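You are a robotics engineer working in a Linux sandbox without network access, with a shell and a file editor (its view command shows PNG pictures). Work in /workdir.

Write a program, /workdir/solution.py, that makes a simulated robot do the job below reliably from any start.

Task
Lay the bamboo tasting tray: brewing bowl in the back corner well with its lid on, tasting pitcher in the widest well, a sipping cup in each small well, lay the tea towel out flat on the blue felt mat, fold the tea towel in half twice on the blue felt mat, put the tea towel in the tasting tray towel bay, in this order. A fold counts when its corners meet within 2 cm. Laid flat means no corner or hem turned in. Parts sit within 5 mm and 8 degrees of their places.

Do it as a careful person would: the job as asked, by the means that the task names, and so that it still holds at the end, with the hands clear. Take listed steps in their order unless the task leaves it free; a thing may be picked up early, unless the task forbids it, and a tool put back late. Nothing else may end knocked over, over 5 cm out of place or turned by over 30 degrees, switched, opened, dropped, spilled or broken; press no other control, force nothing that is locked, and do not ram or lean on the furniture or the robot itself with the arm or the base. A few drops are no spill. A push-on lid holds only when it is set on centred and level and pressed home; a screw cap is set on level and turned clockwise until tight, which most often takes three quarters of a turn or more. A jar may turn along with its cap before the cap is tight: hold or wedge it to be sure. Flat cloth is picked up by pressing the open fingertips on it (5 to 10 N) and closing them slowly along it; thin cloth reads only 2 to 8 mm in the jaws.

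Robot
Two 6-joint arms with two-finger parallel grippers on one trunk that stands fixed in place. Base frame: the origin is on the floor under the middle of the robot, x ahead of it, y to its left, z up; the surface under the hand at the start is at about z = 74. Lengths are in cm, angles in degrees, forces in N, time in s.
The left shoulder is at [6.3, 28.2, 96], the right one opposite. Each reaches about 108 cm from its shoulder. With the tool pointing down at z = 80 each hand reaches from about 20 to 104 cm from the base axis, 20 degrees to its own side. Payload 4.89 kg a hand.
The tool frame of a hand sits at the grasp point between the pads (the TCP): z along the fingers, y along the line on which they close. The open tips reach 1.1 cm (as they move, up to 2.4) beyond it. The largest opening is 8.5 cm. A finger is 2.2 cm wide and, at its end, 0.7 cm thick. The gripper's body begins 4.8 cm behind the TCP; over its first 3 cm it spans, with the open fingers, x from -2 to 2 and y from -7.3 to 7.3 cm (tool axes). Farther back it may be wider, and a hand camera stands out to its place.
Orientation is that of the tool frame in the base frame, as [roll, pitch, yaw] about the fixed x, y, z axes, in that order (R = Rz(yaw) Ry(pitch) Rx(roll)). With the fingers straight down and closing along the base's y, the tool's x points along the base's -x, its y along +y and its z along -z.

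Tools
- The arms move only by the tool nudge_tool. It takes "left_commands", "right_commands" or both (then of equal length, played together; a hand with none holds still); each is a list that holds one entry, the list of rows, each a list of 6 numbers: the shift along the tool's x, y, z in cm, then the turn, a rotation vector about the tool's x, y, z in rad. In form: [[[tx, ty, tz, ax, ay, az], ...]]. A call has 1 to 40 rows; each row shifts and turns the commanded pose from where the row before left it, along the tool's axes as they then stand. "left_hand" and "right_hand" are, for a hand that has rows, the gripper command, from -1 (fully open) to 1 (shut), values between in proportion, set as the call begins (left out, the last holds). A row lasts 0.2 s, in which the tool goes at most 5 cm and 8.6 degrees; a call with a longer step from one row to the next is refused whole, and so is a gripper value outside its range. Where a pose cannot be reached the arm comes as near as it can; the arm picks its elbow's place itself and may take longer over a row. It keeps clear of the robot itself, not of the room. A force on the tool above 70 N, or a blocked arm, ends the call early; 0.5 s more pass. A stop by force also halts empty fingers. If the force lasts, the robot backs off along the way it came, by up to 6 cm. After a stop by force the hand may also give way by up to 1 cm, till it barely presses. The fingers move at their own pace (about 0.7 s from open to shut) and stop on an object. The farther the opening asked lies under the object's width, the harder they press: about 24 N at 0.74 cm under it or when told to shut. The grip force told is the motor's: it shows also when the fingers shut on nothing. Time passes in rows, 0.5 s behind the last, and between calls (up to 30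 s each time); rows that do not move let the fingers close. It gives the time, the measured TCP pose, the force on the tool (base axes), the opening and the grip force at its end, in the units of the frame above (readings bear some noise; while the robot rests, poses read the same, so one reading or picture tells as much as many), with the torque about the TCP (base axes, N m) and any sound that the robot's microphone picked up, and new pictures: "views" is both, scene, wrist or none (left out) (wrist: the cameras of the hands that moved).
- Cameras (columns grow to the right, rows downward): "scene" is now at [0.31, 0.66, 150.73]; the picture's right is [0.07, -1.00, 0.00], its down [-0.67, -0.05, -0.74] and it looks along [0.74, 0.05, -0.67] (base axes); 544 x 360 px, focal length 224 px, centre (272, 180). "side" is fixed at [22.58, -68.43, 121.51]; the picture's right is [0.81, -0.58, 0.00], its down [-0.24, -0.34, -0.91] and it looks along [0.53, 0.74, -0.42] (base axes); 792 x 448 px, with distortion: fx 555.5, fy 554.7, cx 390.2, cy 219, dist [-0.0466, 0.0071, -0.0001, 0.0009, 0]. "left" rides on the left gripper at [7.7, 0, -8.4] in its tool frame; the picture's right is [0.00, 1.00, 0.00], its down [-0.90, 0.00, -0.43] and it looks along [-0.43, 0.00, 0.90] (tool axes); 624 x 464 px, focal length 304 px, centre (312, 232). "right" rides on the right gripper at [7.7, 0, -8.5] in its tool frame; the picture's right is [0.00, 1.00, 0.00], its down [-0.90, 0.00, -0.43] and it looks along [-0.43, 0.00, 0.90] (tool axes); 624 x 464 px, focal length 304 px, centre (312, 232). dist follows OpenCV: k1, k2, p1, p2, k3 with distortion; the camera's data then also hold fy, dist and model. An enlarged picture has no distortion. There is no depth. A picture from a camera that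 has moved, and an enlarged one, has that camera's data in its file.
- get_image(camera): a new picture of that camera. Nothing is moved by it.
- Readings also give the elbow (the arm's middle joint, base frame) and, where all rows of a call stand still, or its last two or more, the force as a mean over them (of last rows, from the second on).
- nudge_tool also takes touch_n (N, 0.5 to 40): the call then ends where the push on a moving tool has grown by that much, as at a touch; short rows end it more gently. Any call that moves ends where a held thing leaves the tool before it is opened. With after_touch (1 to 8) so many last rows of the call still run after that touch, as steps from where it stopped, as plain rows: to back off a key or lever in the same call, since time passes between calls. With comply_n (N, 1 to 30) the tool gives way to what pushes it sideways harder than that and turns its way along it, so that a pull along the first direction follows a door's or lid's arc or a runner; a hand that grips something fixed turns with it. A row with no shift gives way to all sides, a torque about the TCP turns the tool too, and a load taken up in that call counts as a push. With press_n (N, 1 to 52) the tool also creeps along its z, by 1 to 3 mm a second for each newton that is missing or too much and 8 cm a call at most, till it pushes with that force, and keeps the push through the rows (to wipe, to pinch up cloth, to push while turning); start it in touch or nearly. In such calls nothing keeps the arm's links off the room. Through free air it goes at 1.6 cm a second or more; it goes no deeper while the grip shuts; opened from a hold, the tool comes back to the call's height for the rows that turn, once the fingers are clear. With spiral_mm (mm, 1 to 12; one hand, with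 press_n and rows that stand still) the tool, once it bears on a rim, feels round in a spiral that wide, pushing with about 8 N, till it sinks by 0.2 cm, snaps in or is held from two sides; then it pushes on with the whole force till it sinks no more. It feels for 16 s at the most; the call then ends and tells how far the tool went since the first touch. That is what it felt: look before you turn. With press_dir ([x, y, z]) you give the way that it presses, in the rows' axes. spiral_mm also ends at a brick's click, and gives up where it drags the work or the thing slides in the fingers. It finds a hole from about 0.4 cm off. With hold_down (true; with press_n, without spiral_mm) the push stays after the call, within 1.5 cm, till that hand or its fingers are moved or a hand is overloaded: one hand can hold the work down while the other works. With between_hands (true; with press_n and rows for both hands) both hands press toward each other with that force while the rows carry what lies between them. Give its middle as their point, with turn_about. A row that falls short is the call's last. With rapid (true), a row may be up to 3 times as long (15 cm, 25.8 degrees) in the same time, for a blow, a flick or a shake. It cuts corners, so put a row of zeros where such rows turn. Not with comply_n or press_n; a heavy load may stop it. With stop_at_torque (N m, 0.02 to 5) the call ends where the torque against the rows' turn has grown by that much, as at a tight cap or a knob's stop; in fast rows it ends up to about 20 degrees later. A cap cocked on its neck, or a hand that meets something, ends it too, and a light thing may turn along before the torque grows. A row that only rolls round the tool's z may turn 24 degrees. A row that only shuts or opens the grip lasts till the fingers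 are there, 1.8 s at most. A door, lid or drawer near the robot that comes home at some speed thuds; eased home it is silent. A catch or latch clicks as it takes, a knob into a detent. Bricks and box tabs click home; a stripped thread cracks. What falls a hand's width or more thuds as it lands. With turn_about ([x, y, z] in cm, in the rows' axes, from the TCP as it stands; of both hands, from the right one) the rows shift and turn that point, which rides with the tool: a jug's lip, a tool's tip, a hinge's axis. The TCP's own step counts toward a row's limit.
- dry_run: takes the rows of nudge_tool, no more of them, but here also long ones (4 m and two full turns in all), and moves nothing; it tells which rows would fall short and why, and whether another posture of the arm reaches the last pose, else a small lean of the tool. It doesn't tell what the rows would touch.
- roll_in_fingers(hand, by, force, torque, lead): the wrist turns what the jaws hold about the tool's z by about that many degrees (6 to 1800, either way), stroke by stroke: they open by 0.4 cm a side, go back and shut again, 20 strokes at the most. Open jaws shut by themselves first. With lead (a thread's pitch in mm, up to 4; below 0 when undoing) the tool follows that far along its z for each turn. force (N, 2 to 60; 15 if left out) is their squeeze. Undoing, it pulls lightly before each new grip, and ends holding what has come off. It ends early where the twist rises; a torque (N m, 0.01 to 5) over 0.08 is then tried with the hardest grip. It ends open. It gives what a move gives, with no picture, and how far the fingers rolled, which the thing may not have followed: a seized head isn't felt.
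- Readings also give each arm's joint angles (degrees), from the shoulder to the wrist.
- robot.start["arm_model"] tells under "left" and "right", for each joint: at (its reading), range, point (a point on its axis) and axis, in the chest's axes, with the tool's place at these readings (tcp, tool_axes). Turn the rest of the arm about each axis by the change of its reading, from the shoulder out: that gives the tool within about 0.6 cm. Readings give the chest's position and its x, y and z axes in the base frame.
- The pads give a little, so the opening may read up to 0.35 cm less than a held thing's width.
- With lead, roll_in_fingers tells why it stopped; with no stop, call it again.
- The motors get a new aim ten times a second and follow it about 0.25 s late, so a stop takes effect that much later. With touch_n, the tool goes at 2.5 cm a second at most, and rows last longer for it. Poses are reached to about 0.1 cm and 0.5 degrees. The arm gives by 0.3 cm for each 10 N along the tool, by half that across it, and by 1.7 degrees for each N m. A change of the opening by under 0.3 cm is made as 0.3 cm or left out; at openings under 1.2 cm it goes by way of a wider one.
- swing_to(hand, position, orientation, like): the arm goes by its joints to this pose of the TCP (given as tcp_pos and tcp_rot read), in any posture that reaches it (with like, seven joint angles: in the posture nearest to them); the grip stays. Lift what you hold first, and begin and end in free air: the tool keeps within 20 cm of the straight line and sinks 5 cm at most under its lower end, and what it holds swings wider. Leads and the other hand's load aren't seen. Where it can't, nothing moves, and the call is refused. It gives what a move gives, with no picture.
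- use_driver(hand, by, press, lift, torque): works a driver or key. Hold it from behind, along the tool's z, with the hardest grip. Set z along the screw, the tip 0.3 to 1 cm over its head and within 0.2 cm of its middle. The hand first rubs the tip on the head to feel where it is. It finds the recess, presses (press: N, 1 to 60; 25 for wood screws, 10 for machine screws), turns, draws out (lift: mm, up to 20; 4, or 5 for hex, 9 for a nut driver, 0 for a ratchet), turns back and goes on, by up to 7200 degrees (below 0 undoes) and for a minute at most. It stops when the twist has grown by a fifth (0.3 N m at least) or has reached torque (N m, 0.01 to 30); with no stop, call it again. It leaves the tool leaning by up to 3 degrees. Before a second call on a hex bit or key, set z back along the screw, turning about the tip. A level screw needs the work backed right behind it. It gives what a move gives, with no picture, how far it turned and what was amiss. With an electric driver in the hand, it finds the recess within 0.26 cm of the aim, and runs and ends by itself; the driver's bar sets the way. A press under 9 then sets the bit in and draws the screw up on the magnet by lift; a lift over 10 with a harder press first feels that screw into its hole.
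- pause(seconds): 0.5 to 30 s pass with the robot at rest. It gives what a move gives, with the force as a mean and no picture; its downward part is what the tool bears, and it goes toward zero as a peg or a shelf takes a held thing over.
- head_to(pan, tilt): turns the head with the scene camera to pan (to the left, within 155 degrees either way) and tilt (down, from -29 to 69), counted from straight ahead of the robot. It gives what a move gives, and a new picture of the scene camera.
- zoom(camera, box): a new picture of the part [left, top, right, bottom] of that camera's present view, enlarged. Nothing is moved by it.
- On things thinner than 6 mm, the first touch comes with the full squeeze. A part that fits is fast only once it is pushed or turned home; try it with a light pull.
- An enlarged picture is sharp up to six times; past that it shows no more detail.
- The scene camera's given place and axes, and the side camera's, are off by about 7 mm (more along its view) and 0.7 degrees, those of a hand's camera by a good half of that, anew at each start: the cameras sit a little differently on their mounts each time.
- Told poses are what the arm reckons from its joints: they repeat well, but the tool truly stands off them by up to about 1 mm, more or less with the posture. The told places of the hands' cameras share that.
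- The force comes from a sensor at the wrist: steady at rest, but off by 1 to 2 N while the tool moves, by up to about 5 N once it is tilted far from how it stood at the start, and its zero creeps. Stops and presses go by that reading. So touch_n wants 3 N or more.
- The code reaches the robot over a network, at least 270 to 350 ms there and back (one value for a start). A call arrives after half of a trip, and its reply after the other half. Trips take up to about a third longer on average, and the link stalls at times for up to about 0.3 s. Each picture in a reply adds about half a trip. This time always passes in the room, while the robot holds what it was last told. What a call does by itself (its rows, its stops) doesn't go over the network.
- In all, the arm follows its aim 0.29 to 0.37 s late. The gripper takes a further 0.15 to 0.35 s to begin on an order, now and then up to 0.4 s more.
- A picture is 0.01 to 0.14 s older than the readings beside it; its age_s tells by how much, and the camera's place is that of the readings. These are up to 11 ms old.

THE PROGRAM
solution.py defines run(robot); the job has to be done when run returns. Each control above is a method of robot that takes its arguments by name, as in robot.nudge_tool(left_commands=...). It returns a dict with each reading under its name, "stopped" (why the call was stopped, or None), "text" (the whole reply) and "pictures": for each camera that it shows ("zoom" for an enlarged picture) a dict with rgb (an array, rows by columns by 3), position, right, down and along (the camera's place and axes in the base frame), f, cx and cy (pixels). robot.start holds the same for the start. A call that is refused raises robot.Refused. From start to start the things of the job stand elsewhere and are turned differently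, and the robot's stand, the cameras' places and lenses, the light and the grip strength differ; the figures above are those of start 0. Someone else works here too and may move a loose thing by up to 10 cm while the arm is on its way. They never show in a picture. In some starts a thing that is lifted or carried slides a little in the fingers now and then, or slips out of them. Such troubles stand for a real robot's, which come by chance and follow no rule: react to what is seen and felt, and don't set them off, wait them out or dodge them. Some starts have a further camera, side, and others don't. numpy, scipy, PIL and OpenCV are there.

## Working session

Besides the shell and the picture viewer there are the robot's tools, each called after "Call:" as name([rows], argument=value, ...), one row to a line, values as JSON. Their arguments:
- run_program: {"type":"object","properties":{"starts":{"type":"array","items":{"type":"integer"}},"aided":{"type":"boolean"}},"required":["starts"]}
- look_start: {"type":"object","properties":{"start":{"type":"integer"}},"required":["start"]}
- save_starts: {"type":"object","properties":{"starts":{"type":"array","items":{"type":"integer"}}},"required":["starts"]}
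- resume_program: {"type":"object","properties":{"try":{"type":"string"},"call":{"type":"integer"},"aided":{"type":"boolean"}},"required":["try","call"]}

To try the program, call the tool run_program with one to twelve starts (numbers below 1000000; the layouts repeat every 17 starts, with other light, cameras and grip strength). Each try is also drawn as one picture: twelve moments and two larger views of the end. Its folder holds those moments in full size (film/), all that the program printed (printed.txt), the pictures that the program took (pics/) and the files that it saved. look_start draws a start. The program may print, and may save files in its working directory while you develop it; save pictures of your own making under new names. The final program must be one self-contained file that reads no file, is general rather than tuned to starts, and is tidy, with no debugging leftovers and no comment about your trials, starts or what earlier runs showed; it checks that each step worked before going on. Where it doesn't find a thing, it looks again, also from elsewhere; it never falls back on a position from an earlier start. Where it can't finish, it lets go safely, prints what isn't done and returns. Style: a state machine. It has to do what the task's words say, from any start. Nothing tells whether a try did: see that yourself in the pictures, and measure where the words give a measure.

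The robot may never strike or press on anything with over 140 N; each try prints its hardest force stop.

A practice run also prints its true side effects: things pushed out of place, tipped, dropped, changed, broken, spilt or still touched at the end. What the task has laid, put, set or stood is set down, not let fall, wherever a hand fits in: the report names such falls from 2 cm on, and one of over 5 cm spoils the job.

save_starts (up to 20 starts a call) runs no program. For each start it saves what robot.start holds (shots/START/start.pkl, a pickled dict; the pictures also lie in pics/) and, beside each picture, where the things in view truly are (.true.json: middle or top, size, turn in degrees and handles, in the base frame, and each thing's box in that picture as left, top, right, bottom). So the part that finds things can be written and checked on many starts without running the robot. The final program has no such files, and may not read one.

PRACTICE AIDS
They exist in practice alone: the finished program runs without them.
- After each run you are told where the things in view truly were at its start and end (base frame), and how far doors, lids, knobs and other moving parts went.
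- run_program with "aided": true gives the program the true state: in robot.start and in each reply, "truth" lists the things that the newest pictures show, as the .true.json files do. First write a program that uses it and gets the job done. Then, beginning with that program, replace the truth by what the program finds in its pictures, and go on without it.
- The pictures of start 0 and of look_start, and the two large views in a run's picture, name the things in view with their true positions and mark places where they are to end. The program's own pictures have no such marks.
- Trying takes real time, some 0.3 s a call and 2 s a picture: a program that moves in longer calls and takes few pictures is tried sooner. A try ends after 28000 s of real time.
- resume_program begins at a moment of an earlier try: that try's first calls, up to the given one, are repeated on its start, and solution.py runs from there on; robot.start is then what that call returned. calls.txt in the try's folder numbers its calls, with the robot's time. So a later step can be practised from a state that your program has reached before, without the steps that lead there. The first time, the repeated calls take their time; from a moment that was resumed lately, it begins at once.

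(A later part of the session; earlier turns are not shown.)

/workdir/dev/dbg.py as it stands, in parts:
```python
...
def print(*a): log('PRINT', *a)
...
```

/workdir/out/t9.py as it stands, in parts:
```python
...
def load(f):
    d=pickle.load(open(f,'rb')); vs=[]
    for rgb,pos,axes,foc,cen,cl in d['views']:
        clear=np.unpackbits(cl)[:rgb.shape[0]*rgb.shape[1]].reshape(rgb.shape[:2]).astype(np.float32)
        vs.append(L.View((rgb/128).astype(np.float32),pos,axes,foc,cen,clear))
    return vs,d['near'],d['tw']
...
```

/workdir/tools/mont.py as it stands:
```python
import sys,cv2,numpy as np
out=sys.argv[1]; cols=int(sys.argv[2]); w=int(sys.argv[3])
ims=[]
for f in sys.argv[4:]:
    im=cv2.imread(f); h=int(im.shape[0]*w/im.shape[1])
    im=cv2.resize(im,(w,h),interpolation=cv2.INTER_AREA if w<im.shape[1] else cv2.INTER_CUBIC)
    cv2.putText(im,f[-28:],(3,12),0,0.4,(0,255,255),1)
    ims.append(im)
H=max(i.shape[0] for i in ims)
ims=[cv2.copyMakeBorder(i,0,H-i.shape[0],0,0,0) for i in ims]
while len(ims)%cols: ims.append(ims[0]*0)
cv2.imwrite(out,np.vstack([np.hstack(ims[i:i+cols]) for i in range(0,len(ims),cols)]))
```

```bash
cd /workdir && for s in 014_start48 015_start52; do echo == $s; grep -n -B8 -A10 "left the tool" runs/$s/log.txt | cut -c1-200 | head -50; done; ls runs/015_start52 runs/015_start52/pics | head -70; grep -c . runs/030_start*/log.txt | head -3; grep -h "slid" runs/0*/log.txt | sort | uniq -c
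```

```text
== 014_start48
33-  [31 pic left]
34-SURVEY 5.4 [72.36 36.42] -2.1 | cher [94.27 26.77 74.  ] 0.61 | lid [96.1  37.43 74.  ] 0.59 |  cup [101.72  10.44  74.  ] 0.58 | bowl [93.55 48.42 74.  ] 0.53 |  cup [88.75 19.67 74.  ] 0.49
35-  [32 t=62.8 83s n=7 ] l [93.47, 48.77, 88.9] F[-1.9, 0.9, -1.0] w=8.52 g=0.1 
36-  [33 pic left]
37-  [34 t=65.2 87s n=4 ] l [93.5, 48.76, 82.31] F[-1.8, 1.6, -1.0] w=8.23 g=0.0 
38-  [35 pic left]
39-  [36 t=69.1 91s n=12 {'touch_n': 5}] l [93.38, 48.76, 78.92] F[-1.5, 1.5, -1.1] w=8.23 g=0.1 
40-  [37 t=70.9 93s n=1 ] l [93.4, 48.75, 78.96] F[-1.4, 1.5, -0.3] w=6.31 g=30.6 
41:  [38 t=72.7 96s n=4 ] l [93.39, 48.76, 82.54] F[-1.8, 0.7, -1.7] w=5.12 g=0.1 stopped in row 4 (left hand): the held thing left the tool; the commanded pose is now the 
42-      MOVED brewing bowl [93.3, 48.8, 76.6] 29.0 3
43:PRINT seat_thing: stopped in row 4 (left hand): the held thing left the tool; the commanded pose is now the measured one
44-  [39 t=74.1 98s n=2 ] l [93.36, 48.76, 88.99] F[-2.5, 0.2, -1.6] w=5.12 g=0.1 
45-  [40 t=75.9 99s n=1 ] l [93.33, 48.73, 89.03] F[-2.2, 0.6, -0.9] w=8.52 g=0.1 
46-  [41 t=78.1 102s n=6 ] l [89.99, 35.47, 96.96] F[-2.4, -0.1, -0.7] w=8.52 g=0.1 
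47-  [42 pic left]
48-  [43 t=80.6 105s n=5 ] l [75.91, 35.46, 97.01] F[-1.5, -0.1, -0.7] w=8.52 g=0.0 
49-  [44 pic left]
50-  [45 t=83.3 108s n=6 ] l [85.92, 18.34, 96.94] F[-1.5, 0.9, -0.4] w=8.52 g=0.0 
51-  [46 pic left]
52-  [47 t=85.9 111s n=5 ] l [79.86, 2.41, 96.95] F[-1.5, -0.7, -0.6] w=8.52 g=0.3 
53-  [48 pic left]
== 015_start52
93-SURVEY 4.0 [72.12 36.53] 3.9 | cher [94.1  27.31 74.  ] 0.60 | lid [ 5.08 13.64] 0.58 |  cup [88.91 16.56 74.  ] 0.56 |  cup [104.61  15.23  74.  ] 0.55 | bowl [ 5.02 13.64] 1.00
94-  [80 t=150.7 219s n=8 ] l [94.0, 27.54, 88.83] F[-1.0, -0.5, 0.7] w=8.53 g=0.1 
95-  [81 pic left]
96-  [82 t=153.0 222s n=4 ] l [94.16, 27.52, 82.53] F[-1.1, -0.1, 0.9] w=6.85 g=0.1 
97-  [83 pic left]
98-  [84 t=157.1 227s n=13 {'touch_n': 5}] l [94.17, 27.55, 78.94] F[-0.8, -0.4, 1.2] w=6.85 g=0.1 
99-  [85 t=158.6 228s n=1 ] l [94.17, 27.55, 78.96] F[-0.6, -0.6, 1.6] w=4.92 g=38.3 
100-  [86 pic left]
101:  [87 t=161.3 233s n=6 ] l [94.16, 27.55, 83.44] F[-0.8, -0.2, 0.4] w=3.85 g=0.1 stopped in row 6 (left hand): the held thing left the tool; the commanded pose is now the 
102-      MOVED tasting pitcher [88.8, 27.0, 76.5] -84.0 89
103:PRINT carry_thing: stopped in row 6 (left hand): the held thing left the tool; the commanded pose is now the measured one
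104-  [88 t=162.7 235s n=2 ] l [94.13, 27.55, 88.99] F[-0.7, -0.3, 0.4] w=3.85 g=0.2 
105-  [89 t=164.7 237s n=1 ] l [94.12, 27.54, 89.03] F[-1.1, -0.3, 0.3] w=8.53 g=0.1 
106-  [90 t=166.6 239s n=5 ] l [89.88, 35.4, 97.01] F[-0.6, -0.7, 1.0] w=8.53 g=0.0 
107-  [91 pic left]
108-  [92 t=169.1 242s n=5 ] l [75.88, 35.47, 96.93] F[-0.7, -0.4, 0.7] w=8.53 g=0.1 
109-  [93 pic left]
110-  [94 t=171.9 246s n=6 ] l [85.87, 18.4, 96.91] F[-1.1, -0.7, 1.1] w=8.53 g=0.1 
111-  [95 pic left]
112-  [96 t=174.3 249s n=5 ] l [79.87, 2.42, 96.98] F[-1.0, -0.3, 0.8] w=8.53 g=0.0 
113-  [97 pic left]
runs/015_start52:
calls.txt
film
film.png
log.txt
pics
printed.txt
solution.py

runs/015_start52/pics:
000_left.json
000_left.png
000_right.json
000_right.png
000_scene.json
000_scene.png
000_side.json
000_side.png
001_scene.json
001_scene.png
004_right.json
004_right.png
007_right.json
007_right.png
010_right.json
010_right.png
012_right.json
012_right.png
015_right.json
015_right.png
019_left.json
019_left.png
021_left.json
021_left.png
024_left.json
024_left.png
027_left.json
027_left.png
029_left.json
029_left.png
032_left.json
032_left.png
034_left.json
034_left.png
037_left.json
037_left.png
039_left.json
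039_left.png
042_left.json
042_left.png
044_left.json
044_left.png
048_left.json
048_left.png
050_left.json
050_left.png
053_left.json
053_left.png
062_left.json
062_left.png
064_left.json
064_left.png
067_left.json
067_left.png
069_left.json
069_left.png
073_left.json
073_left.png
075_left.json
075_left.png
runs/030_start0/log.txt:330
runs/030_start1/log.txt:335
runs/030_start10/log.txt:346
      1 END 1 {'find_mat': 1, 'calibrate_cameras': 1, 'inspect_tray': 1, 'find_towel': 1, 'inspect_towel': 11, 'spread_towel': 4, 'fold_once': 1, 'slide_strip': 1, 'fold_again': 1, 'push_square': 2, 'stow_square': 2} None
      3 END 1 {'find_mat': 1, 'calibrate_cameras': 1, 'inspect_tray': 1, 'find_towel': 1, 'inspect_towel': 6, 'spread_towel': 3, 'fold_once': 1, 'slide_strip': 2} None
      1 END 1 {'find_mat': 1, 'calibrate_cameras': 1, 'inspect_tray': 1, 'find_towel': 1, 'inspect_towel': 7, 'spread_towel': 3, 'fold_once': 1, 'slide_strip': 3} None
      2 END 1 {'find_mat': 1, 'calibrate_cameras': 1, 'inspect_tray': 6, 'take_thing': 5, 'carry_thing': 5, 'set_thing_down': 5, 'find_towel': 1, 'inspect_towel': 9, 'spread_towel': 4, 'fold_once': 1, 'slide_strip': 2, 'fold_again': 1, 'push_square': 1} None
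      7 END 3 {'find_mat': 1, 'calibrate_cameras': 1, 'inspect_tray': 1, 'find_towel': 1, 'inspect_towel': 15, 'spread_towel': 1, 'fold_once': 1, 'slide_strip': 13} None
      1 END 3 {'find_mat': 1, 'calibrate_cameras': 1, 'inspect_tray': 1, 'find_towel': 1, 'inspect_towel': 16, 'spread_towel': 1, 'fold_once': 1, 'slide_strip': 1, 'fold_again': 13} None
      6 END 3 {'find_mat': 1, 'calibrate_cameras': 1, 'inspect_tray': 1, 'find_towel': 1, 'inspect_towel': 6, 'spread_towel': 1, 'fold_once': 1, 'slide_strip': 4} None
      1 END 3 {'find_mat': 1, 'calibrate_cameras': 1, 'inspect_tray': 1, 'find_towel': 1, 'inspect_towel': 7, 'spread_towel': 2, 'fold_once': 1, 'slide_strip': 4} None
      1 END 4 {'find_mat': 1, 'calibrate_cameras': 1, 'inspect_tray': 1, 'find_towel': 1, 'inspect_towel': 8, 'spread_towel': 1, 'fold_once': 1, 'slide_strip': 1, 'fold_again': 1, 'push_square': 1, 'stow_square': 3} None
      1 END 4 {'find_mat': 1, 'calibrate_cameras': 1, 'inspect_tray': 6, 'take_thing': 5, 'carry_thing': 5, 'set_thing_down': 5, 'find_towel': 1, 'inspect_towel': 8, 'spread_towel': 1, 'fold_once': 1, 'slide_strip': 1, 'fold_again': 1, 'push_square': 1, 'stow_square': 3} None
      1 END 5 {'find_mat': 1, 'calibrate_cameras': 1, 'inspect_tray': 1, 'find_towel': 1, 'inspect_towel': 17, 'spread_towel': 1, 'fold_once': 1, 'slide_strip': 1, 'fold_again': 11, 'push_square': 1, 'stow_square': 1} None
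     18 END 5 {'find_mat': 1, 'calibrate_cameras': 1, 'inspect_tray': 1, 'find_towel': 1, 'inspect_towel': 7, 'spread_towel': 1, 'fold_once': 1, 'slide_strip': 1, 'fold_again': 1, 'push_square': 1, 'stow_square': 1} None
      1 END 5 {'find_mat': 1, 'calibrate_cameras': 1, 'inspect_tray': 1, 'find_towel': 1, 'inspect_towel': 8, 'spread_towel': 1, 'fold_once': 1, 'slide_strip': 1, 'fold_again': 2, 'push_square': 1, 'stow_square': 1} None
      2 END 5 {'find_mat': 1, 'calibrate_cameras': 1, 'inspect_tray': 1, 'find_towel': 1, 'inspect_towel': 8, 'spread_towel': 2, 'fold_once': 1, 'slide_strip': 1, 'fold_again': 1, 'push_square': 1, 'stow_square': 1} None
      1 END 5 {'find_mat': 1, 'calibrate_cameras': 1, 'inspect_tray': 1, 'find_towel': 1, 'inspect_towel': 9, 'spread_towel': 3, 'fold_once': 1, 'slide_strip': 1, 'fold_again': 1, 'push_square': 1, 'stow_square': 1} None
      5 END 5 {'find_mat': 1, 'calibrate_cameras': 1, 'inspect_tray': 6, 'take_thing': 5, 'carry_thing': 5, 'set_thing_down': 5, 'find_towel': 1, 'inspect_towel': 7, 'spread_towel': 1, 'fold_once': 1, 'slide_strip': 1, 'fold_again': 1, 'push_square': 1, 'stow_square': 1} None
      2 END 5 {'find_mat': 1, 'calibrate_cameras': 1, 'inspect_tray': 7, 'take_thing': 6, 'carry_thing': 5, 'set_thing_down': 5, 'find_towel': 1, 'inspect_towel': 7, 'spread_towel': 1, 'fold_once': 1, 'slide_strip': 1, 'fold_again': 1, 'push_square': 1, 'stow_square': 1} None
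      1 LOOK 101 slide_strip area 342 [69.53 -4.29] 0.0 [24.26 14.76] fill 0.96 True max 0.7 0.45 76.0 {'03': 0.7, '12': 0.4} [[56.4, -11.7, 70.0], [81.2, -10.7, 74.5], [81.5, -10.8, 74.7], [56.5, -11.8, 70.7]]
      1 LOOK 101 slide_strip area 386 [69.94 -4.82] 0.9 [27.35 14.86] fill 0.95 True max 2.4 0.49 75.9 {'03': 2.4, '12': 1.4} [[56.5, -12.1, 71.6], [82.5, -11.7, 74.5], [83.4, -10.7, 74.7], [56.1, -11.3, 73.8]]
      1 LOOK 101 slide_strip area 398 [78.89 -3.23] 0.4 [28.02 14.48] fill 0.98 True max 0.9 0.51 75.8 {'03': 0.8, '12': 0.9} [[64.7, -10.0, 74.5], [92.4, -9.2, 74.5], [92.7, -10.0, 74.6], [65.4, -10.2, 74.8]]
      1 LOOK 101 slide_strip area 399 [78.82 -3.23] -0.4 [28.12 14.59] fill 0.97 True max 1.6 0.51 76.0 {'03': 1.6, '12': 0.8} [[64.7, -9.9, 75.0], [92.1, -9.8, 74.5], [92.7, -10.3, 74.7], [66.0, -9.8, 76.0]]
      1 LOOK 102 slide_strip area 352 [69.64 -4.18] 2.0 [24.8  14.87] fill 0.95 True max 2.7 0.47 76.2 {'03': 2.7, '12': 0.9} [[56.7, -11.8, 70.2], [81.6, -10.6, 74.5], [82.1, -9.9, 74.7], [55.7, -11.1, 72.6]]
      1 LOOK 103 slide_strip area 365 [69.87 -4.72] 0.7 [26.02 14.85] fill 0.94 True max 1.0 0.48 75.6 {'03': 1.0, '12': 0.5} [[56.3, -11.9, 71.0], [82.2, -11.6, 74.5], [82.3, -11.2, 74.7], [56.3, -11.8, 72.0]]
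      1 LOOK 103 slide_strip area 386 [69.66 -4.29] 0.7 [27.6  14.92] fill 0.94 True max 1.8 0.5 75.9 {'03': 1.8, '12': 1.3} [[56.2, -11.5, 71.6], [82.5, -11.3, 74.5], [83.2, -10.2, 74.7], [56.1, -11.4, 73.4]]
      1 LOOK 103 slide_strip area 395 [78.75 -5.63] 0.0 [30.08 13.54] fill 0.97 True max 1.0 0.49 75.9 {'01': 0.3, '23': 1.0} [[63.9, -12.1, 74.6], [64.1, -11.9, 74.5], [93.7, -11.6, 74.5], [93.4, -12.0, 75.4]]
      1 LOOK 103 slide_strip area 402 [78.59 -3.16] 0.0 [28.23 14.64] fill 0.97 True max 0.7 0.5 75.7 {'03': 0.7, '12': 0.4} [[64.5, -10.0, 74.8], [92.1, -9.9, 74.5], [92.4, -10.1, 74.7], [65.1, -10.4, 74.8]]
      1 LOOK 104 slide_strip area 371 [71.23 -4.9 ] 0.7 [28.16 13.75] fill 0.96 True max 0.4 0.48 75.3 {'01': 0.4, '23': 0.2} [[57.1, -11.4, 71.5], [57.4, -11.7, 71.5], [85.0, -11.0, 74.5], [85.1, -11.0, 74.7]]
      1 LOOK 104 slide_strip area 403 [78.81 -3.12] 0.5 [28.1 14.7] fill 0.97 True max 0.7 0.51 75.7 {'03': 0.5, '12': 0.7} [[64.8, -10.1, 74.8], [92.4, -9.4, 74.5], [92.6, -10.0, 74.7], [65.2, -10.4, 74.9]]
      1 LOOK 105 slide_strip area 363 [71.27 -4.79] 0.4 [27.37 13.6 ] fill 0.98 True max 2.3 0.48 76.5 {'01': 1.6, '23': 2.3} [[56.0, -10.8, 72.2], [57.2, -11.5, 71.5], [85.0, -10.8, 74.6], [82.8, -10.3, 74.6]]
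      1 LOOK 105 slide_strip area 401 [78.94 -3.04] 0.0 [28.08 14.64] fill 0.97 True max 1.4 0.51 75.8 {'03': 1.4, '12': 1.0} [[64.9, -10.0, 74.7], [92.6, -9.2, 74.5], [92.8, -10.1, 74.8], [66.3, -9.7, 74.7]]
      1 LOOK 105 slide_strip area 403 [78.94 -2.91] 0.5 [28.18 14.7 ] fill 0.97 True max 0.8 0.51 75.8 {'03': 0.7, '12': 0.8} [[65.0, -10.1, 74.5], [92.6, -9.0, 74.5], [92.7, -9.8, 74.6], [65.3, -9.9, 75.1]]
      1 LOOK 105 slide_strip area 406 [79.09 -3.19] 0.3 [28.24 14.81] fill 0.97 True max 1.0 0.51 75.7 {'03': 1.0, '12': 0.6} [[64.8, -10.1, 74.7], [92.4, -9.7, 74.5], [92.7, -10.2, 74.6], [65.8, -10.2, 74.7]]
      1 LOOK 107 slide_strip area 379 [69.01 -4.77] -0.0 [27.74 14.87] fill 0.92 True max 2.2 0.49 76.0 {'03': 2.2, '12': 1.5} [[56.3, -11.5, 70.8], [82.0, -11.9, 74.5], [82.3, -10.4, 74.6], [56.2, -9.6, 72.0]]
      1 LOOK 109 slide_strip area 361 [71.19 -4.96] 0.4 [27.78 13.48] fill 0.96 True max 0.6 0.48 75.5 {'01': 0.6, '23': 0.2} [[57.1, -11.3, 71.5], [57.5, -11.7, 71.4], [84.9, -11.0, 74.6], [84.9, -11.2, 74.6]]
      1 LOOK 109 slide_strip area 361 [71.39 -4.8 ] 0.0 [27.57 13.65] fill 0.96 True max 0.4 0.46 75.5 {'01': 0.4, '23': 0.2} [[57.1, -11.3, 71.5], [57.5, -11.4, 71.4], [84.8, -11.1, 74.5], [84.9, -11.3, 74.6]]
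      1 LOOK 110 slide_strip area 399 [78.87 -3.17] 0.2 [28.14 14.5 ] fill 0.98 True max 0.9 0.51 75.8 {'03': 0.8, '12': 0.9} [[64.7, -10.0, 74.5], [92.4, -9.2, 74.5], [92.7, -10.0, 74.6], [65.4, -10.2, 74.8]]
      1 LOOK 110 slide_strip area 400 [78.8  -3.22] -0.0 [28.13 14.64] fill 0.97 True max 1.6 0.51 76.0 {'03': 1.6, '12': 0.8} [[64.7, -9.9, 75.0], [92.1, -9.8, 74.5], [92.7, -10.3, 74.7], [66.0, -9.8, 76.0]]
      1 LOOK 112 slide_strip area 401 [78.65 -3.14] 0.3 [28.17 14.53] fill 0.98 True max 0.7 0.5 75.7 {'03': 0.7, '12': 0.4} [[64.5, -10.0, 74.8], [92.1, -9.9, 74.5], [92.4, -10.1, 74.7], [65.1, -10.4, 74.8]]
      1 LOOK 113 slide_strip area 404 [78.8  -3.16] 0.4 [28.06 14.8 ] fill 0.97 True max 0.7 0.51 75.7 {'03': 0.5, '12': 0.7} [[64.8, -10.1, 74.8], [92.4, -9.4, 74.5], [92.6, -10.0, 74.7], [65.2, -10.4, 74.9]]
      1 LOOK 114 slide_strip area 400 [78.94 -3.04] 0.0 [28.08 14.64] fill 0.97 True max 1.4 0.51 75.8 {'03': 1.4, '12': 1.0} [[64.9, -10.0, 74.7], [92.6, -9.2, 74.5], [92.8, -10.1, 74.8], [66.3, -9.7, 74.7]]
      1 LOOK 114 slide_strip area 402 [78.97 -2.92] 0.5 [28.21 14.7 ] fill 0.97 True max 0.8 0.51 75.8 {'03': 0.7, '12': 0.8} [[65.0, -10.1, 74.5], [92.6, -9.0, 74.5], [92.7, -9.8, 74.6], [65.3, -9.9, 75.1]]
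      1 LOOK 114 slide_strip area 407 [79.06 -3.19] 0.0 [28.22 14.74] fill 0.98 True max 1.0 0.51 75.7 {'03': 1.0, '12': 0.6} [[64.8, -10.1, 74.7], [92.4, -9.7, 74.5], [92.7, -10.2, 74.6], [65.8, -10.2, 74.7]]
      1 LOOK 115 slide_strip area 366 [69.88 -4.08] -3.0 [25.78 14.9 ] fill 0.95 True max 1.6 0.48 75.6 {'03': 1.6, '12': 1.0} [[56.3, -10.3, 70.7], [81.6, -11.8, 74.5], [82.3, -11.1, 74.7], [56.1, -10.4, 72.3]]
      1 LOOK 115 slide_strip area 401 [78.56 -5.86] 0.0 [28.02 14.64] fill 0.98 True max 0.5 0.5 75.7 {'03': 0.5, '12': 0.5} [[64.8, -12.9, 74.5], [92.4, -12.4, 74.5], [92.3, -12.9, 74.7], [65.2, -12.8, 74.8]]
      1 LOOK 117 slide_strip area 384 [69.88 -4.16] -0.8 [26.98 14.96] fill 0.95 True max 2.2 0.49 75.8 {'03': 2.2, '12': 1.2} [[56.3, -11.0, 71.3], [82.2, -11.4, 74.5], [83.0, -10.5, 74.7], [55.8, -10.4, 73.4]]
      1 LOOK 118 slide_strip area 350 [69.65 -3.95] 1.9 [24.83 14.81] fill 0.95 True max 2.8 0.46 76.1 {'03': 2.8, '12': 1.8} [[56.7, -11.7, 70.3], [81.3, -10.4, 74.5], [82.2, -8.8, 74.6], [55.8, -11.0, 72.9]]
      1 LOOK 119 slide_strip area 363 [69.96 -4.19] -0.1 [25.6  14.65] fill 0.97 True max 0.9 0.48 75.5 {'03': 0.9, '12': 0.6} [[56.5, -11.2, 70.6], [82.0, -11.3, 74.5], [82.3, -10.8, 74.7], [56.4, -11.1, 71.5]]
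      1 LOOK 119 slide_strip area 376 [69.84 -3.55] -1.3 [26.61 14.92] fill 0.95 True max 1.6 0.49 75.7 {'03': 1.6, '12': 1.3} [[56.3, -10.2, 70.8], [82.0, -11.0, 74.5], [82.8, -10.0, 74.7], [56.2, -10.3, 72.4]]
      1 LOOK 119 slide_strip area 398 [78.8  -3.23] -0.4 [28.08 14.58] fill 0.97 True max 1.6 0.51 76.0 {'03': 1.6, '12': 0.8} [[64.7, -9.9, 75.0], [92.1, -9.8, 74.5], [92.7, -10.3, 74.7], [66.0, -9.8, 76.0]]
      1 LOOK 119 slide_strip area 398 [78.85 -3.29] 0.4 [28.06 14.48] fill 0.98 True max 0.9 0.51 75.8 {'03': 0.8, '12': 0.9} [[64.7, -10.0, 74.5], [92.4, -9.2, 74.5], [92.7, -10.0, 74.6], [65.4, -10.2, 74.8]]
      1 LOOK 120 slide_strip area 366 [68.09 -4.17] -2.5 [27.39 15.  ] fill 0.89 True max 2.4 0.5 75.9 {'03': 2.4, '12': 2.3} [[56.2, -10.6, 69.6], [80.8, -11.8, 74.5], [81.5, -9.6, 74.7], [55.7, -8.9, 71.2]]
      1 LOOK 120 slide_strip area 366 [71.35 -4.49] 1.5 [27.5  13.73] fill 0.97 True max 0.3 0.48 75.3 {'01': 0.3, '23': 0.2} [[57.3, -10.8, 71.4], [57.5, -11.0, 71.4], [84.8, -10.5, 74.6], [85.0, -10.4, 74.7]]
< truncated lines 170-230 >
...[65.0, -10.1, 74.5], [92.6, -9.0, 74.5], [92.7, -9.8, 74.6], [65.3, -9.9, 75.1]]
      1 LOOK 195 slide_strip area 407 [79.03 -3.19] 0.0 [28.27 14.72] fill 0.98 True max 1.0 0.51 75.7 {'03': 1.0, '12': 0.6} [[64.8, -10.1, 74.7], [92.4, -9.7, 74.5], [92.7, -10.2, 74.6], [65.8, -10.2, 74.7]]
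      1 LOOK 203 slide_strip area 402 [78.6  -6.06] 0.0 [28.12 14.64] fill 0.98 True max 1.0 0.5 75.7 {'03': 0.8, '12': 1.0} [[64.7, -12.8, 75.0], [92.2, -12.3, 74.5], [92.7, -13.2, 74.6], [65.4, -13.2, 75.1]]
      1 LOOK 204 slide_strip area 396 [78.66 -6.15] 0.1 [27.87 14.51] fill 0.98 True max 0.8 0.5 75.7 {'03': 0.8, '12': 0.7} [[64.6, -13.0, 74.5], [92.3, -12.6, 74.5], [92.6, -13.2, 74.6], [65.1, -13.0, 75.1]]
      1 LOOK 204 slide_strip area 400 [78.53 -6.2 ] -0.0 [28.06 14.52] fill 0.98 True max 0.8 0.5 75.7 {'03': 0.8, '12': 0.7} [[64.4, -13.1, 74.5], [92.1, -12.6, 74.5], [92.5, -13.2, 74.7], [65.1, -13.4, 74.7]]
      1 LOOK 204 slide_strip area 401 [78.76 -6.36] 1.1 [28.05 14.99] fill 0.95 True max 0.6 0.5 75.7 {'03': 0.6, '12': 0.5} [[64.6, -13.0, 74.5], [92.3, -12.6, 74.5], [92.5, -13.0, 74.7], [65.2, -13.1, 74.7]]
      1 LOOK 206 slide_strip area 401 [78.74 -6.2 ] 0.2 [28.   14.69] fill 0.98 True max 0.6 0.5 75.7 {'03': 0.6, '12': 0.6} [[64.6, -12.9, 74.5], [92.3, -12.8, 74.5], [92.6, -13.3, 74.7], [65.2, -13.1, 74.6]]
      1 LOOK 207 slide_strip area 401 [78.5  -6.15] 0.0 [27.66 14.88] fill 0.97 True max 0.7 0.5 75.6 {'03': 0.7, '12': 0.5} [[64.5, -13.0, 74.5], [92.2, -12.7, 74.5], [91.9, -13.1, 74.6], [65.1, -13.4, 74.7]]
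      1 LOOK 208 slide_strip area 400 [78.76 -6.24] 0.0 [27.94 14.64] fill 0.98 True max 0.7 0.5 75.5 {'03': 0.5, '12': 0.7} [[64.6, -13.0, 74.5], [92.2, -12.9, 74.5], [92.7, -13.3, 74.7], [65.0, -13.1, 74.7]]
      1 LOOK 216 slide_strip area 400 [78.76 -6.2 ] -0.1 [27.97 14.63] fill 0.98 True max 0.9 0.5 75.8 {'03': 0.6, '12': 0.9} [[64.7, -13.0, 74.6], [92.3, -12.2, 74.5], [92.5, -13.1, 74.6], [65.2, -13.3, 74.7]]
      1 LOOK 220 slide_strip area 383 [70.34 -5.1 ] 0.6 [27.39 14.83] fill 0.94 True max 1.2 0.49 76.6 {'03': 1.2, '12': 0.6} [[56.7, -12.6, 72.0], [83.2, -11.6, 74.5], [83.5, -11.2, 74.8], [56.6, -12.7, 73.2]]
      1 LOOK 220 slide_strip area 388 [70.   -5.06] 2.3 [27.71 14.79] fill 0.95 True max 1.8 0.5 75.6 {'03': 1.8, '12': 0.5} [[56.6, -12.7, 72.3], [83.4, -11.1, 74.5], [83.8, -10.9, 74.6], [56.5, -12.4, 74.1]]
      1 LOOK 220 slide_strip area 405 [78.49 -6.32] 0.3 [27.95 14.74] fill 0.98 True max 0.6 0.5 75.5 {'03': 0.5, '12': 0.6} [[64.5, -13.2, 74.5], [92.2, -12.9, 74.5], [92.5, -13.4, 74.6], [64.9, -13.5, 74.6]]
      1 LOOK 233 slide_strip area 399 [78.53 -6.3 ] 0.7 [28.   14.55] fill 0.98 True max 1.6 0.51 75.7 {'03': 1.6, '12': 0.7} [[64.6, -13.2, 74.5], [92.2, -12.7, 74.5], [92.6, -13.2, 74.7], [65.7, -13.0, 75.7]]
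      1 LOOK 70 slide_strip area 397 [78.66 -6.13] -0.2 [27.91 14.5 ] fill 0.98 True max 0.8 0.5 75.7 {'03': 0.8, '12': 0.7} [[64.9, -12.8, 75.0], [92.3, -12.5, 74.5], [92.5, -13.2, 74.6], [65.5, -13.2, 75.3]]
      1 LOOK 72 slide_strip area 400 [78.55 -6.29] -0.0 [28.06 14.52] fill 0.98 True max 1.3 0.5 75.8 {'03': 0.4, '12': 1.3} [[64.6, -12.9, 74.6], [92.1, -12.2, 74.5], [92.5, -13.4, 74.6], [64.9, -13.2, 74.7]]
      1 LOOK 72 slide_strip area 402 [78.6  -6.19] 0.0 [27.87 14.67] fill 0.98 True max 0.7 0.5 75.6 {'03': 0.3, '12': 0.7} [[64.6, -13.0, 74.5], [92.2, -12.5, 74.5], [92.3, -13.2, 74.6], [64.9, -13.1, 74.6]]
      1 LOOK 72 slide_strip area 405 [78.89 -6.08] 0.6 [27.94 14.81] fill 0.98 True max 1.6 0.51 75.8 {'03': 1.6, '12': 0.8} [[64.8, -13.1, 74.5], [92.4, -12.3, 74.5], [92.8, -13.0, 74.6], [65.7, -12.7, 75.8]]
      1 LOOK 74 slide_strip area 400 [78.87 -6.26] 0.0 [27.91 14.76] fill 0.97 True max 0.7 0.5 75.7 {'03': 0.5, '12': 0.7} [[64.7, -12.9, 74.5], [92.3, -12.3, 74.5], [92.4, -13.0, 74.5], [65.2, -12.9, 74.7]]
      1 LOOK 74 slide_strip area 401 [78.56 -6.26] 0.0 [28.1  14.64] fill 0.98 True max 0.7 0.5 75.7 {'03': 0.5, '12': 0.7} [[64.5, -13.1, 74.5], [92.2, -12.6, 74.5], [92.5, -13.2, 74.7], [64.9, -13.4, 74.7]]
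      1 LOOK 74 slide_strip area 402 [78.62 -6.33] 0.2 [27.94 14.68] fill 0.98 True max 0.7 0.5 75.7 {'03': 0.5, '12': 0.7} [[64.8, -13.1, 75.1], [92.3, -12.4, 74.5], [92.5, -13.1, 74.6], [65.2, -13.3, 75.2]]
      1 LOOK 74 slide_strip area 403 [78.84 -5.92] 0.0 [27.97 14.76] fill 0.98 True max 0.8 0.51 75.8 {'03': 0.5, '12': 0.8} [[64.9, -12.9, 74.5], [92.6, -12.1, 74.5], [92.7, -12.9, 74.6], [65.4, -13.1, 74.6]]
      1 LOOK 74 slide_strip area 406 [78.54 -5.95] 0.8 [28.08 14.79] fill 0.98 True max 0.5 0.52 75.6 {'03': 0.5, '12': 0.4} [[64.8, -13.0, 74.8], [92.4, -12.7, 74.5], [92.6, -13.0, 74.7], [65.2, -13.2, 74.9]]
      1 LOOK 75 slide_strip area 401 [78.46 -5.98] 0.0 [28.05 14.52] fill 0.99 True max 0.6 0.5 75.6 {'03': 0.3, '12': 0.6} [[64.7, -13.0, 74.9], [92.2, -12.8, 74.5], [92.4, -13.3, 74.7], [65.0, -13.1, 75.0]]
      1 LOOK 76 slide_strip area 395 [78.66 -6.29] 0.4 [27.83 14.59] fill 0.97 True max 0.6 0.5 75.6 {'03': 0.5, '12': 0.6} [[64.6, -13.1, 74.7], [92.1, -12.9, 74.5], [92.6, -13.2, 74.7], [65.1, -13.3, 74.7]]
      1 LOOK 76 slide_strip area 402 [78.59 -6.29] 0.7 [28.03 14.7 ] fill 0.98 True max 1.8 0.5 75.7 {'03': 1.8, '12': 0.6} [[64.5, -12.9, 74.5], [92.1, -12.9, 74.5], [92.5, -13.3, 74.7], [65.9, -12.9, 75.7]]
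      1 LOOK 76 slide_strip area 405 [78.62 -6.23] 0.4 [28.08 14.84] fill 0.97 True max 0.7 0.51 75.6 {'03': 0.7, '12': 0.7} [[64.6, -13.0, 74.6], [92.2, -12.7, 74.5], [92.6, -13.2, 74.7], [65.2, -13.4, 74.7]]
      1 LOOK 76 slide_strip area 407 [78.42 -6.04] 0.4 [27.98 14.79] fill 0.98 True max 0.8 0.52 75.6 {'03': 0.7, '12': 0.8} [[64.5, -13.0, 74.5], [92.0, -12.5, 74.5], [92.5, -13.1, 74.6], [65.0, -13.4, 74.7]]
      1 LOOK 78 slide_strip area 395 [78.58 -6.29] -0.1 [27.78 14.54] fill 0.98 True max 0.5 0.5 75.6 {'03': 0.5, '12': 0.4} [[64.5, -13.1, 74.5], [92.2, -12.8, 74.5], [92.3, -13.2, 74.6], [65.0, -13.2, 74.6]]
      1 LOOK 79 slide_strip area 403 [78.63 -6.24] 0.4 [28.01 14.71] fill 0.98 True max 0.7 0.51 75.8 {'03': 0.5, '12': 0.7} [[64.8, -13.0, 74.7], [92.5, -12.3, 74.5], [92.6, -13.0, 74.6], [65.3, -13.2, 74.6]]
      1 LOOK 81 slide_strip area 402 [78.49 -6.23] 0.8 [28.11 14.65] fill 0.98 True max 0.8 0.51 75.6 {'03': 0.8, '12': 0.5} [[64.6, -12.9, 74.9], [92.2, -12.7, 74.5], [92.5, -13.0, 74.7], [65.3, -13.2, 74.8]]
      1 LOOK 81 slide_strip area 403 [78.62 -6.39] 1.5 [28.16 14.81] fill 0.97 True max 0.8 0.51 75.8 {'03': 0.7, '12': 0.8} [[64.6, -13.0, 74.5], [92.1, -12.9, 74.5], [92.8, -13.2, 74.7], [65.3, -13.2, 74.6]]
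      1 LOOK 82 slide_strip area 395 [78.39 -6.31] 1.1 [28.38 14.51] fill 0.96 True max 1.7 0.5 75.9 {'03': 1.7, '12': 0.7} [[64.3, -12.7, 74.5], [92.0, -12.6, 74.5], [92.5, -13.0, 74.7], [65.7, -13.1, 75.3]]
      1 LOOK 82 slide_strip area 402 [78.37 -6.  ] 0.4 [28.16 14.63] fill 0.98 True max 0.8 0.5 75.8 {'03': 0.8, '12': 0.6} [[64.4, -13.0, 74.5], [92.0, -12.6, 74.5], [92.4, -13.0, 74.7], [65.1, -13.1, 74.9]]
      1 LOOK 83 slide_strip area 384 [69.54 -5.24] 0.3 [27.3  14.72] fill 0.96 True max 1.7 0.48 75.3 {'03': 1.7, '12': 0.5} [[56.1, -12.4, 72.1], [82.7, -12.1, 74.5], [83.0, -12.4, 74.7], [55.9, -12.4, 73.8]]
      1 LOOK 83 slide_strip area 397 [78.74 -3.11] -0.1 [27.95 14.63] fill 0.97 True max 1.6 0.51 76.0 {'03': 1.6, '12': 0.8} [[64.7, -9.9, 75.0], [92.1, -9.8, 74.5], [92.7, -10.3, 74.7], [66.0, -9.8, 76.0]]
      1 LOOK 83 slide_strip area 399 [78.63 -3.13] 0.1 [27.96 14.78] fill 0.97 True max 0.8 0.51 75.7 {'03': 0.6, '12': 0.8} [[64.6, -9.9, 74.5], [92.3, -9.5, 74.5], [92.6, -10.2, 74.7], [65.0, -10.3, 74.7]]
      1 LOOK 83 slide_strip area 401 [78.53 -3.18] 0.4 [27.97 14.6 ] fill 0.98 True max 1.0 0.5 75.7 {'03': 1.0, '12': 0.7} [[64.6, -10.1, 74.5], [92.3, -9.5, 74.5], [92.5, -10.1, 74.7], [65.6, -10.3, 74.5]]
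      1 LOOK 83 slide_strip area 401 [78.66 -6.4 ] 0.5 [27.94 14.82] fill 0.97 True max 0.6 0.5 75.7 {'03': 0.6, '12': 0.5} [[64.6, -13.1, 74.5], [92.2, -12.8, 74.5], [92.5, -13.2, 74.7], [65.2, -13.1, 74.7]]
      1 LOOK 83 slide_strip area 401 [78.81 -3.21] 0.4 [27.97 14.72] fill 0.97 True max 0.9 0.51 75.8 {'03': 0.8, '12': 0.9} [[64.7, -10.0, 74.5], [92.4, -9.2, 74.5], [92.7, -10.0, 74.6], [65.4, -10.2, 74.8]]
      1 LOOK 84 slide_strip area 393 [78.48 -6.18] 0.4 [27.77 14.6 ] fill 0.97 True max 0.5 0.5 75.7 {'03': 0.5, '12': 0.5} [[64.5, -12.9, 74.5], [92.1, -12.6, 74.5], [92.4, -13.0, 74.7], [65.0, -12.9, 74.7]]
      1 LOOK 84 slide_strip area 398 [78.82 -6.11] 0.5 [27.82 14.71] fill 0.97 True max 0.7 0.51 75.8 {'03': 0.5, '12': 0.7} [[64.8, -12.8, 74.5], [92.5, -12.2, 74.5], [92.6, -12.9, 74.6], [65.3, -13.0, 74.6]]
      1 LOOK 84 slide_strip area 399 [78.58 -6.29] 0.5 [27.98 14.58] fill 0.98 True max 0.8 0.5 75.8 {'03': 0.5, '12': 0.8} [[64.6, -13.0, 74.5], [92.2, -12.5, 74.5], [92.4, -13.2, 74.7], [65.0, -13.3, 74.7]]
      1 LOOK 84 slide_strip area 404 [78.81 -6.26] 0.4 [27.95 14.83] fill 0.98 True max 1.1 0.5 75.7 {'03': 1.1, '12': 0.5} [[64.6, -13.0, 74.5], [92.3, -12.8, 74.5], [92.5, -13.2, 74.7], [65.3, -12.5, 75.2]]
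      1 LOOK 85 slide_strip area 381 [69.74 -5.25] 1.2 [26.86 14.87] fill 0.95 True max 2.1 0.5 75.3 {'03': 2.1, '12': 0.4} [[56.5, -12.6, 71.6], [82.7, -11.9, 74.5], [83.0, -12.1, 74.7], [55.9, -11.6, 73.4]]
      1 LOOK 85 slide_strip area 400 [78.55 -6.21] 1.4 [28.03 14.84] fill 0.96 True max 0.9 0.5 75.8 {'03': 0.9, '12': 0.5} [[64.6, -12.8, 74.5], [92.3, -12.6, 74.5], [92.6, -13.0, 74.7], [65.3, -13.3, 74.9]]
      1 LOOK 85 slide_strip area 401 [78.5  -3.21] 0.4 [28.1  14.62] fill 0.98 True max 0.7 0.5 75.7 {'03': 0.7, '12': 0.4} [[64.5, -10.0, 74.8], [92.1, -9.9, 74.5], [92.4, -10.1, 74.7], [65.1, -10.4, 74.8]]
      1 LOOK 86 slide_strip area 403 [78.65 -3.15] 0.7 [27.97 14.79] fill 0.98 True max 0.7 0.51 75.7 {'03': 0.5, '12': 0.7} [[64.8, -10.1, 74.8], [92.4, -9.4, 74.5], [92.6, -10.0, 74.7], [65.2, -10.4, 74.9]]
      1 LOOK 87 slide_strip area 380 [70.09 -4.72] 2.4 [27.57 14.82] fill 0.93 True max 0.6 0.48 76.8 {'03': 0.6, '12': 0.4} [[56.4, -12.5, 72.4], [83.4, -10.6, 74.5], [83.7, -10.6, 74.7], [56.8, -12.5, 72.9]]
      1 LOOK 87 slide_strip area 386 [69.48 -4.99] 2.0 [27.5  14.82] fill 0.95 True max 1.6 0.49 75.2 {'03': 1.6, '12': 0.5} [[56.5, -12.5, 71.9], [82.9, -11.6, 74.5], [83.3, -11.5, 74.7], [56.2, -12.3, 73.5]]
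      1 LOOK 87 slide_strip area 388 [69.73 -5.31] 1.3 [27.25 14.84] fill 0.96 True max 1.2 0.5 75.1 {'03': 1.2, '12': 0.4} [[56.5, -12.7, 71.8], [83.0, -11.9, 74.5], [83.3, -11.9, 74.7], [56.2, -12.9, 72.9]]
      1 LOOK 87 slide_strip area 401 [78.87 -3.06] 0.1 [27.95 14.67] fill 0.98 True max 1.4 0.51 75.8 {'03': 1.4, '12': 1.0} [[64.9, -10.0, 74.7], [92.6, -9.2, 74.5], [92.8, -10.1, 74.8], [66.3, -9.7, 74.7]]
      1 LOOK 87 slide_strip area 404 [78.83 -2.88] 0.9 [27.96 14.8 ] fill 0.98 True max 0.8 0.51 75.8 {'03': 0.7, '12': 0.8} [[65.0, -10.1, 74.5], [92.6, -9.0, 74.5], [92.7, -9.8, 74.6], [65.3, -9.9, 75.1]]
      1 LOOK 87 slide_strip area 405 [78.64 -3.25] 0.7 [28.12 14.8 ] fill 0.97 True max 0.9 0.5 75.9 {'03': 0.9, '12': 0.6} [[64.5, -10.1, 74.5], [92.2, -9.8, 74.5], [92.7, -9.6, 74.7], [65.4, -10.1, 74.7]]
      1 LOOK 87 slide_strip area 407 [78.96 -3.11] -0.3 [28.08 14.82] fill 0.98 True max 1.0 0.51 75.7 {'03': 1.0, '12': 0.6} [[64.8, -10.1, 74.7], [92.4, -9.7, 74.5], [92.7, -10.2, 74.6], [65.8, -10.2, 74.7]]
      1 LOOK 89 slide_strip area 386 [70.15 -4.91] 2.7 [27.82 14.85] fill 0.93 True max 2.5 0.48 76.6 {'03': 2.5, '12': 0.5} [[56.5, -12.7, 72.4], [83.4, -10.7, 74.5], [83.8, -10.9, 74.7], [56.8, -12.0, 74.8]]
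      1 LOOK 91 slide_strip area 375 [69.62 -5.34] 0.4 [26.6  14.81] fill 0.95 True max 1.6 0.49 75.2 {'03': 1.6, '12': 0.3} [[56.5, -12.7, 71.5], [82.6, -12.0, 74.5], [82.6, -12.2, 74.7], [55.8, -12.2, 72.8]]
      1 LOOK 91 slide_strip area 405 [78.64 -5.83] 0.5 [30.22 13.76] fill 0.97 True max 0.6 0.51 75.8 {'01': 0.3, '23': 0.6} [[63.9, -12.3, 74.6], [64.2, -12.2, 74.5], [93.7, -11.5, 74.6], [93.7, -12.1, 74.5]]
      1 LOOK 92 slide_strip area 394 [78.46 -5.57] 0.0 [30.   13.56] fill 0.97 True max 2.2 0.49 76.6 {'01': 1.2, '23': 2.2} [[63.9, -11.7, 75.7], [64.0, -12.0, 74.5], [93.5, -11.3, 74.6], [91.4, -10.8, 74.6]]
      1 LOOK 92 slide_strip area 398 [78.81 -3.22] -0.4 [28.09 14.54] fill 0.97 True max 1.6 0.51 76.0 {'03': 1.6, '12': 0.8} [[64.7, -9.9, 75.0], [92.1, -9.8, 74.5], [92.7, -10.3, 74.7], [66.0, -9.8, 76.0]]
      1 LOOK 92 slide_strip area 398 [78.83 -3.29] 0.7 [28.19 14.54] fill 0.97 True max 0.9 0.51 75.8 {'03': 0.8, '12': 0.9} [[64.7, -10.0, 74.5], [92.4, -9.2, 74.5], [92.7, -10.0, 74.6], [65.4, -10.2, 74.8]]
      1 LOOK 93 slide_strip area 394 [78.66 -5.58] -0.0 [30.11 13.44] fill 0.97 True max 0.6 0.49 75.8 {'01': 0.3, '23': 0.6} [[64.0, -12.0, 74.6], [64.0, -11.7, 74.5], [93.5, -11.6, 74.5], [93.6, -12.2, 74.5]]
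      1 LOOK 94 slide_strip area 402 [78.59 -3.1 ] 0.2 [28.2  14.63] fill 0.97 True max 0.7 0.5 75.7 {'03': 0.7, '12': 0.4} [[64.5, -10.0, 74.8], [92.1, -9.9, 74.5], [92.4, -10.1, 74.7], [65.1, -10.4, 74.8]]
      1 LOOK 95 slide_strip area 403 [78.81 -3.03] 0.0 [28.02 14.76] fill 0.97 True max 0.7 0.51 75.7 {'03': 0.5, '12': 0.7} [[64.8, -10.1, 74.8], [92.4, -9.4, 74.5], [92.6, -10.0, 74.7], [65.2, -10.4, 74.9]]
      1 LOOK 96 slide_strip area 391 [78.49 -5.76] 0.6 [29.98 13.37] fill 0.97 True max 0.5 0.48 75.9 {'01': 0.2, '23': 0.5} [[63.9, -12.1, 74.6], [64.0, -11.9, 74.5], [93.3, -11.6, 74.5], [93.5, -12.1, 74.5]]
      1 LOOK 96 slide_strip area 395 [78.55 -5.57] 0.0 [30.25 13.44] fill 0.97 True max 0.6 0.49 75.8 {'01': 0.4, '23': 0.6} [[64.0, -12.1, 74.5], [64.0, -11.7, 74.5], [93.3, -11.6, 74.5], [93.6, -12.1, 74.5]]
      1 LOOK 96 slide_strip area 397 [78.41 -5.78] 0.0 [30.02 13.56] fill 0.97 True max 0.4 0.49 76.0 {'01': 0.4, '23': 0.3} [[63.7, -12.1, 74.6], [63.9, -11.8, 74.5], [93.5, -12.0, 74.5], [93.4, -12.3, 74.6]]
      1 LOOK 96 slide_strip area 400 [78.94 -3.13] 0.3 [28.05 14.7 ] fill 0.97 True max 1.4 0.51 75.8 {'03': 1.4, '12': 1.0} [[64.9, -10.0, 74.7], [92.6, -9.2, 74.5], [92.8, -10.1, 74.8], [66.3, -9.7, 74.7]]
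      1 LOOK 96 slide_strip area 401 [78.96 -2.85] 0.0 [28.08 14.64] fill 0.98 True max 0.8 0.51 75.8 {'03': 0.7, '12': 0.8} [[65.0, -10.1, 74.5], [92.6, -9.0, 74.5], [92.7, -9.8, 74.6], [65.3, -9.9, 75.1]]
      1 LOOK 96 slide_strip area 408 [79.07 -3.18] 0.4 [28.32 14.84] fill 0.97 True max 1.0 0.51 75.7 {'03': 1.0, '12': 0.6} [[64.8, -10.1, 74.7], [92.4, -9.7, 74.5], [92.7, -10.2, 74.6], [65.8, -10.2, 74.7]]
      1 LOOK 99 slide_strip area 381 [69.49 -4.77] -0.7 [27.19 14.8 ] fill 0.95 True max 1.8 0.49 75.7 {'03': 1.8, '12': 1.1} [[56.0, -11.6, 71.7], [82.2, -12.0, 74.5], [83.0, -11.2, 74.7], [55.8, -11.6, 73.5]]
     84 PRINT slide_strip: no free way for the arm
     12 PRINT slide_strip: the fingers did not catch the towel
```

```bash
cd /workdir && ls runs/015_start52/pics/*.png | sed 's/.*\///' | awk -F_ '$1>84' | tr '\n' ' '; grep -n "MOVED tasting\|^END\|TRAY" runs/015_start52/log.txt | cut -c1-160 | head; python3 tools/mont.py out/m.png 3 624 runs/015_start52/pics/{091,093,095}_left.png; python3 -c "
import json
d=json.load(open('/workdir/shots/0/pics/000_scene.true.json'))
for t in (d if isinstance(d,list) else d.get('things',d)): 
    if any(k in t['name'] for k in ('pitcher','cup','lid','bowl')): print({k:v for k,v in t.items() if k!='box'})
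"
```

```text
092_left.png 095_left.png 097_left.png 099_left.png 102_left.png 104_left.png 107_left.png 113_left.png 116_left.png 118_left.png 120_left.png 123_left.png 125_left.png 127_left.png 129_left.png 132_left.png 134_left.png 136_left.png 138_left.png 141_left.png 143_left.png 145_left.png 147_left.png 150_left.png 152_left.png 154_left.png 156_left.png 159_left.png 161_left.png 163_left.png 165_left.png 168_left.png 170_left.png 172_left.png 174_left.png 177_left.png 179_left.png 181_left.png 183_left.png 186_left.png 188_left.png 190_left.png 192_left.png 194_left.png 197_left.png 199_left.png 201_left.png 203_left.png 206_left.png 208_left.png 210_left.png 212_left.png 214_left.png 216_left.png 219_left.png 221_left.png 223_left.png 225_left.png 227_left.png 230_left.png 232_left.png 234_left.png 236_left.png 237_scene.png 48:TRAYCHECK 0.41
78:TRAYCHECK 0.45
102:      MOVED tasting pitcher [88.8, 27.0, 76.5] -84.0 89
235:END | bowl [ 5.  13.8] 77.7 t0 | cher [ 15.9 -10.7] 76.5 t89 |  cup [ 15.4 -21. ] 75.4 t0 |  cup [ 31.  -23.4] 75.4 t0 |  lid [ 5.1 13.7] 80.8 t0
{'name': 'brewing bowl', 'centre': [91.9, 48.8, 76.4], 'size': [6.4, 6.2, 4.8], 'yaw': -7.0, 'tilt': 0, 'foot_top_z': [74.0, 78.8]}
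{'name': 'tasting pitcher', 'centre': [90.9, 25.2, 76.4], 'size': [5.0, 5.0, 4.8], 'yaw': -3.0, 'tilt': 0, 'foot_top_z': [74.0, 78.8]}
{'name': 'sipping cup', 'centre': [91.5, 16.2, 75.4], 'size': [4.8, 4.8, 2.8], 'yaw': 2.0, 'tilt': 0, 'foot_top_z': [74.0, 76.8]}
{'name': 'sipping cup', 'centre': [104.1, 18.1, 75.4], 'size': [4.8, 4.8, 2.8], 'yaw': -13.0, 'tilt': 0, 'foot_top_z': [74.0, 76.8]}
{'name': 'brewing bowl lid', 'centre': [96.8, 34.3, 75.3], 'size': [6.4, 6.4, 2.6], 'yaw': 4.0, 'tilt': 0, 'foot_top_z': [74.0, 76.6]}[ WARN:0@0.037] global loadsave.cpp:275 findDecoder imread_('runs/015_start52/pics/091_left.png'): can't open/read file: check file path/integrity
Traceback (most recent call last):
  File "/workdir/tools/mont.py", line 5, in <module>
    im=cv2.imread(f); h=int(im.shape[0]*w/im.shape[1])
                            ^^^^^^^^
AttributeError: 'NoneType' object has no attribute 'shape'
```

View /workdir/out/m.png

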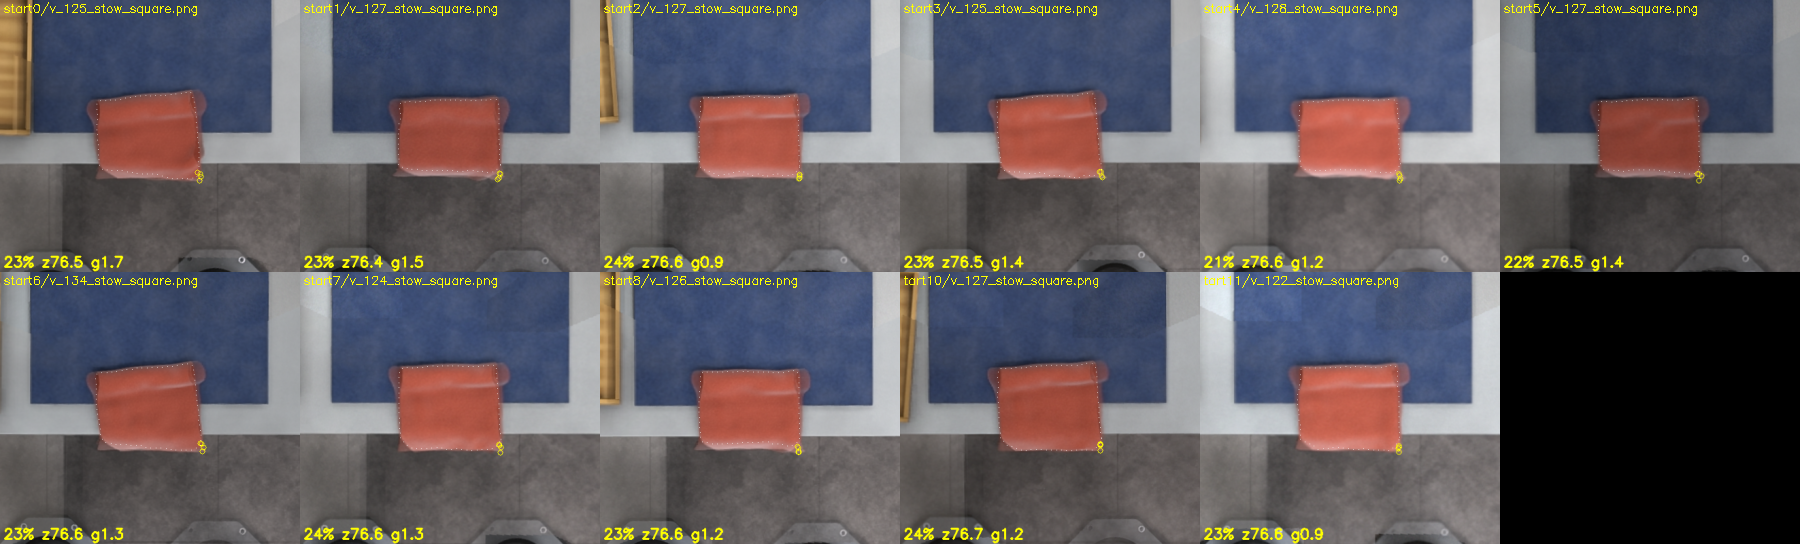

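```bash
cd /workdir && python3 tools/mont.py out/m.png 3 624 runs/015_start52/pics/{092,095,097,099,104,107}_left.png
```

```text
(no output)
```

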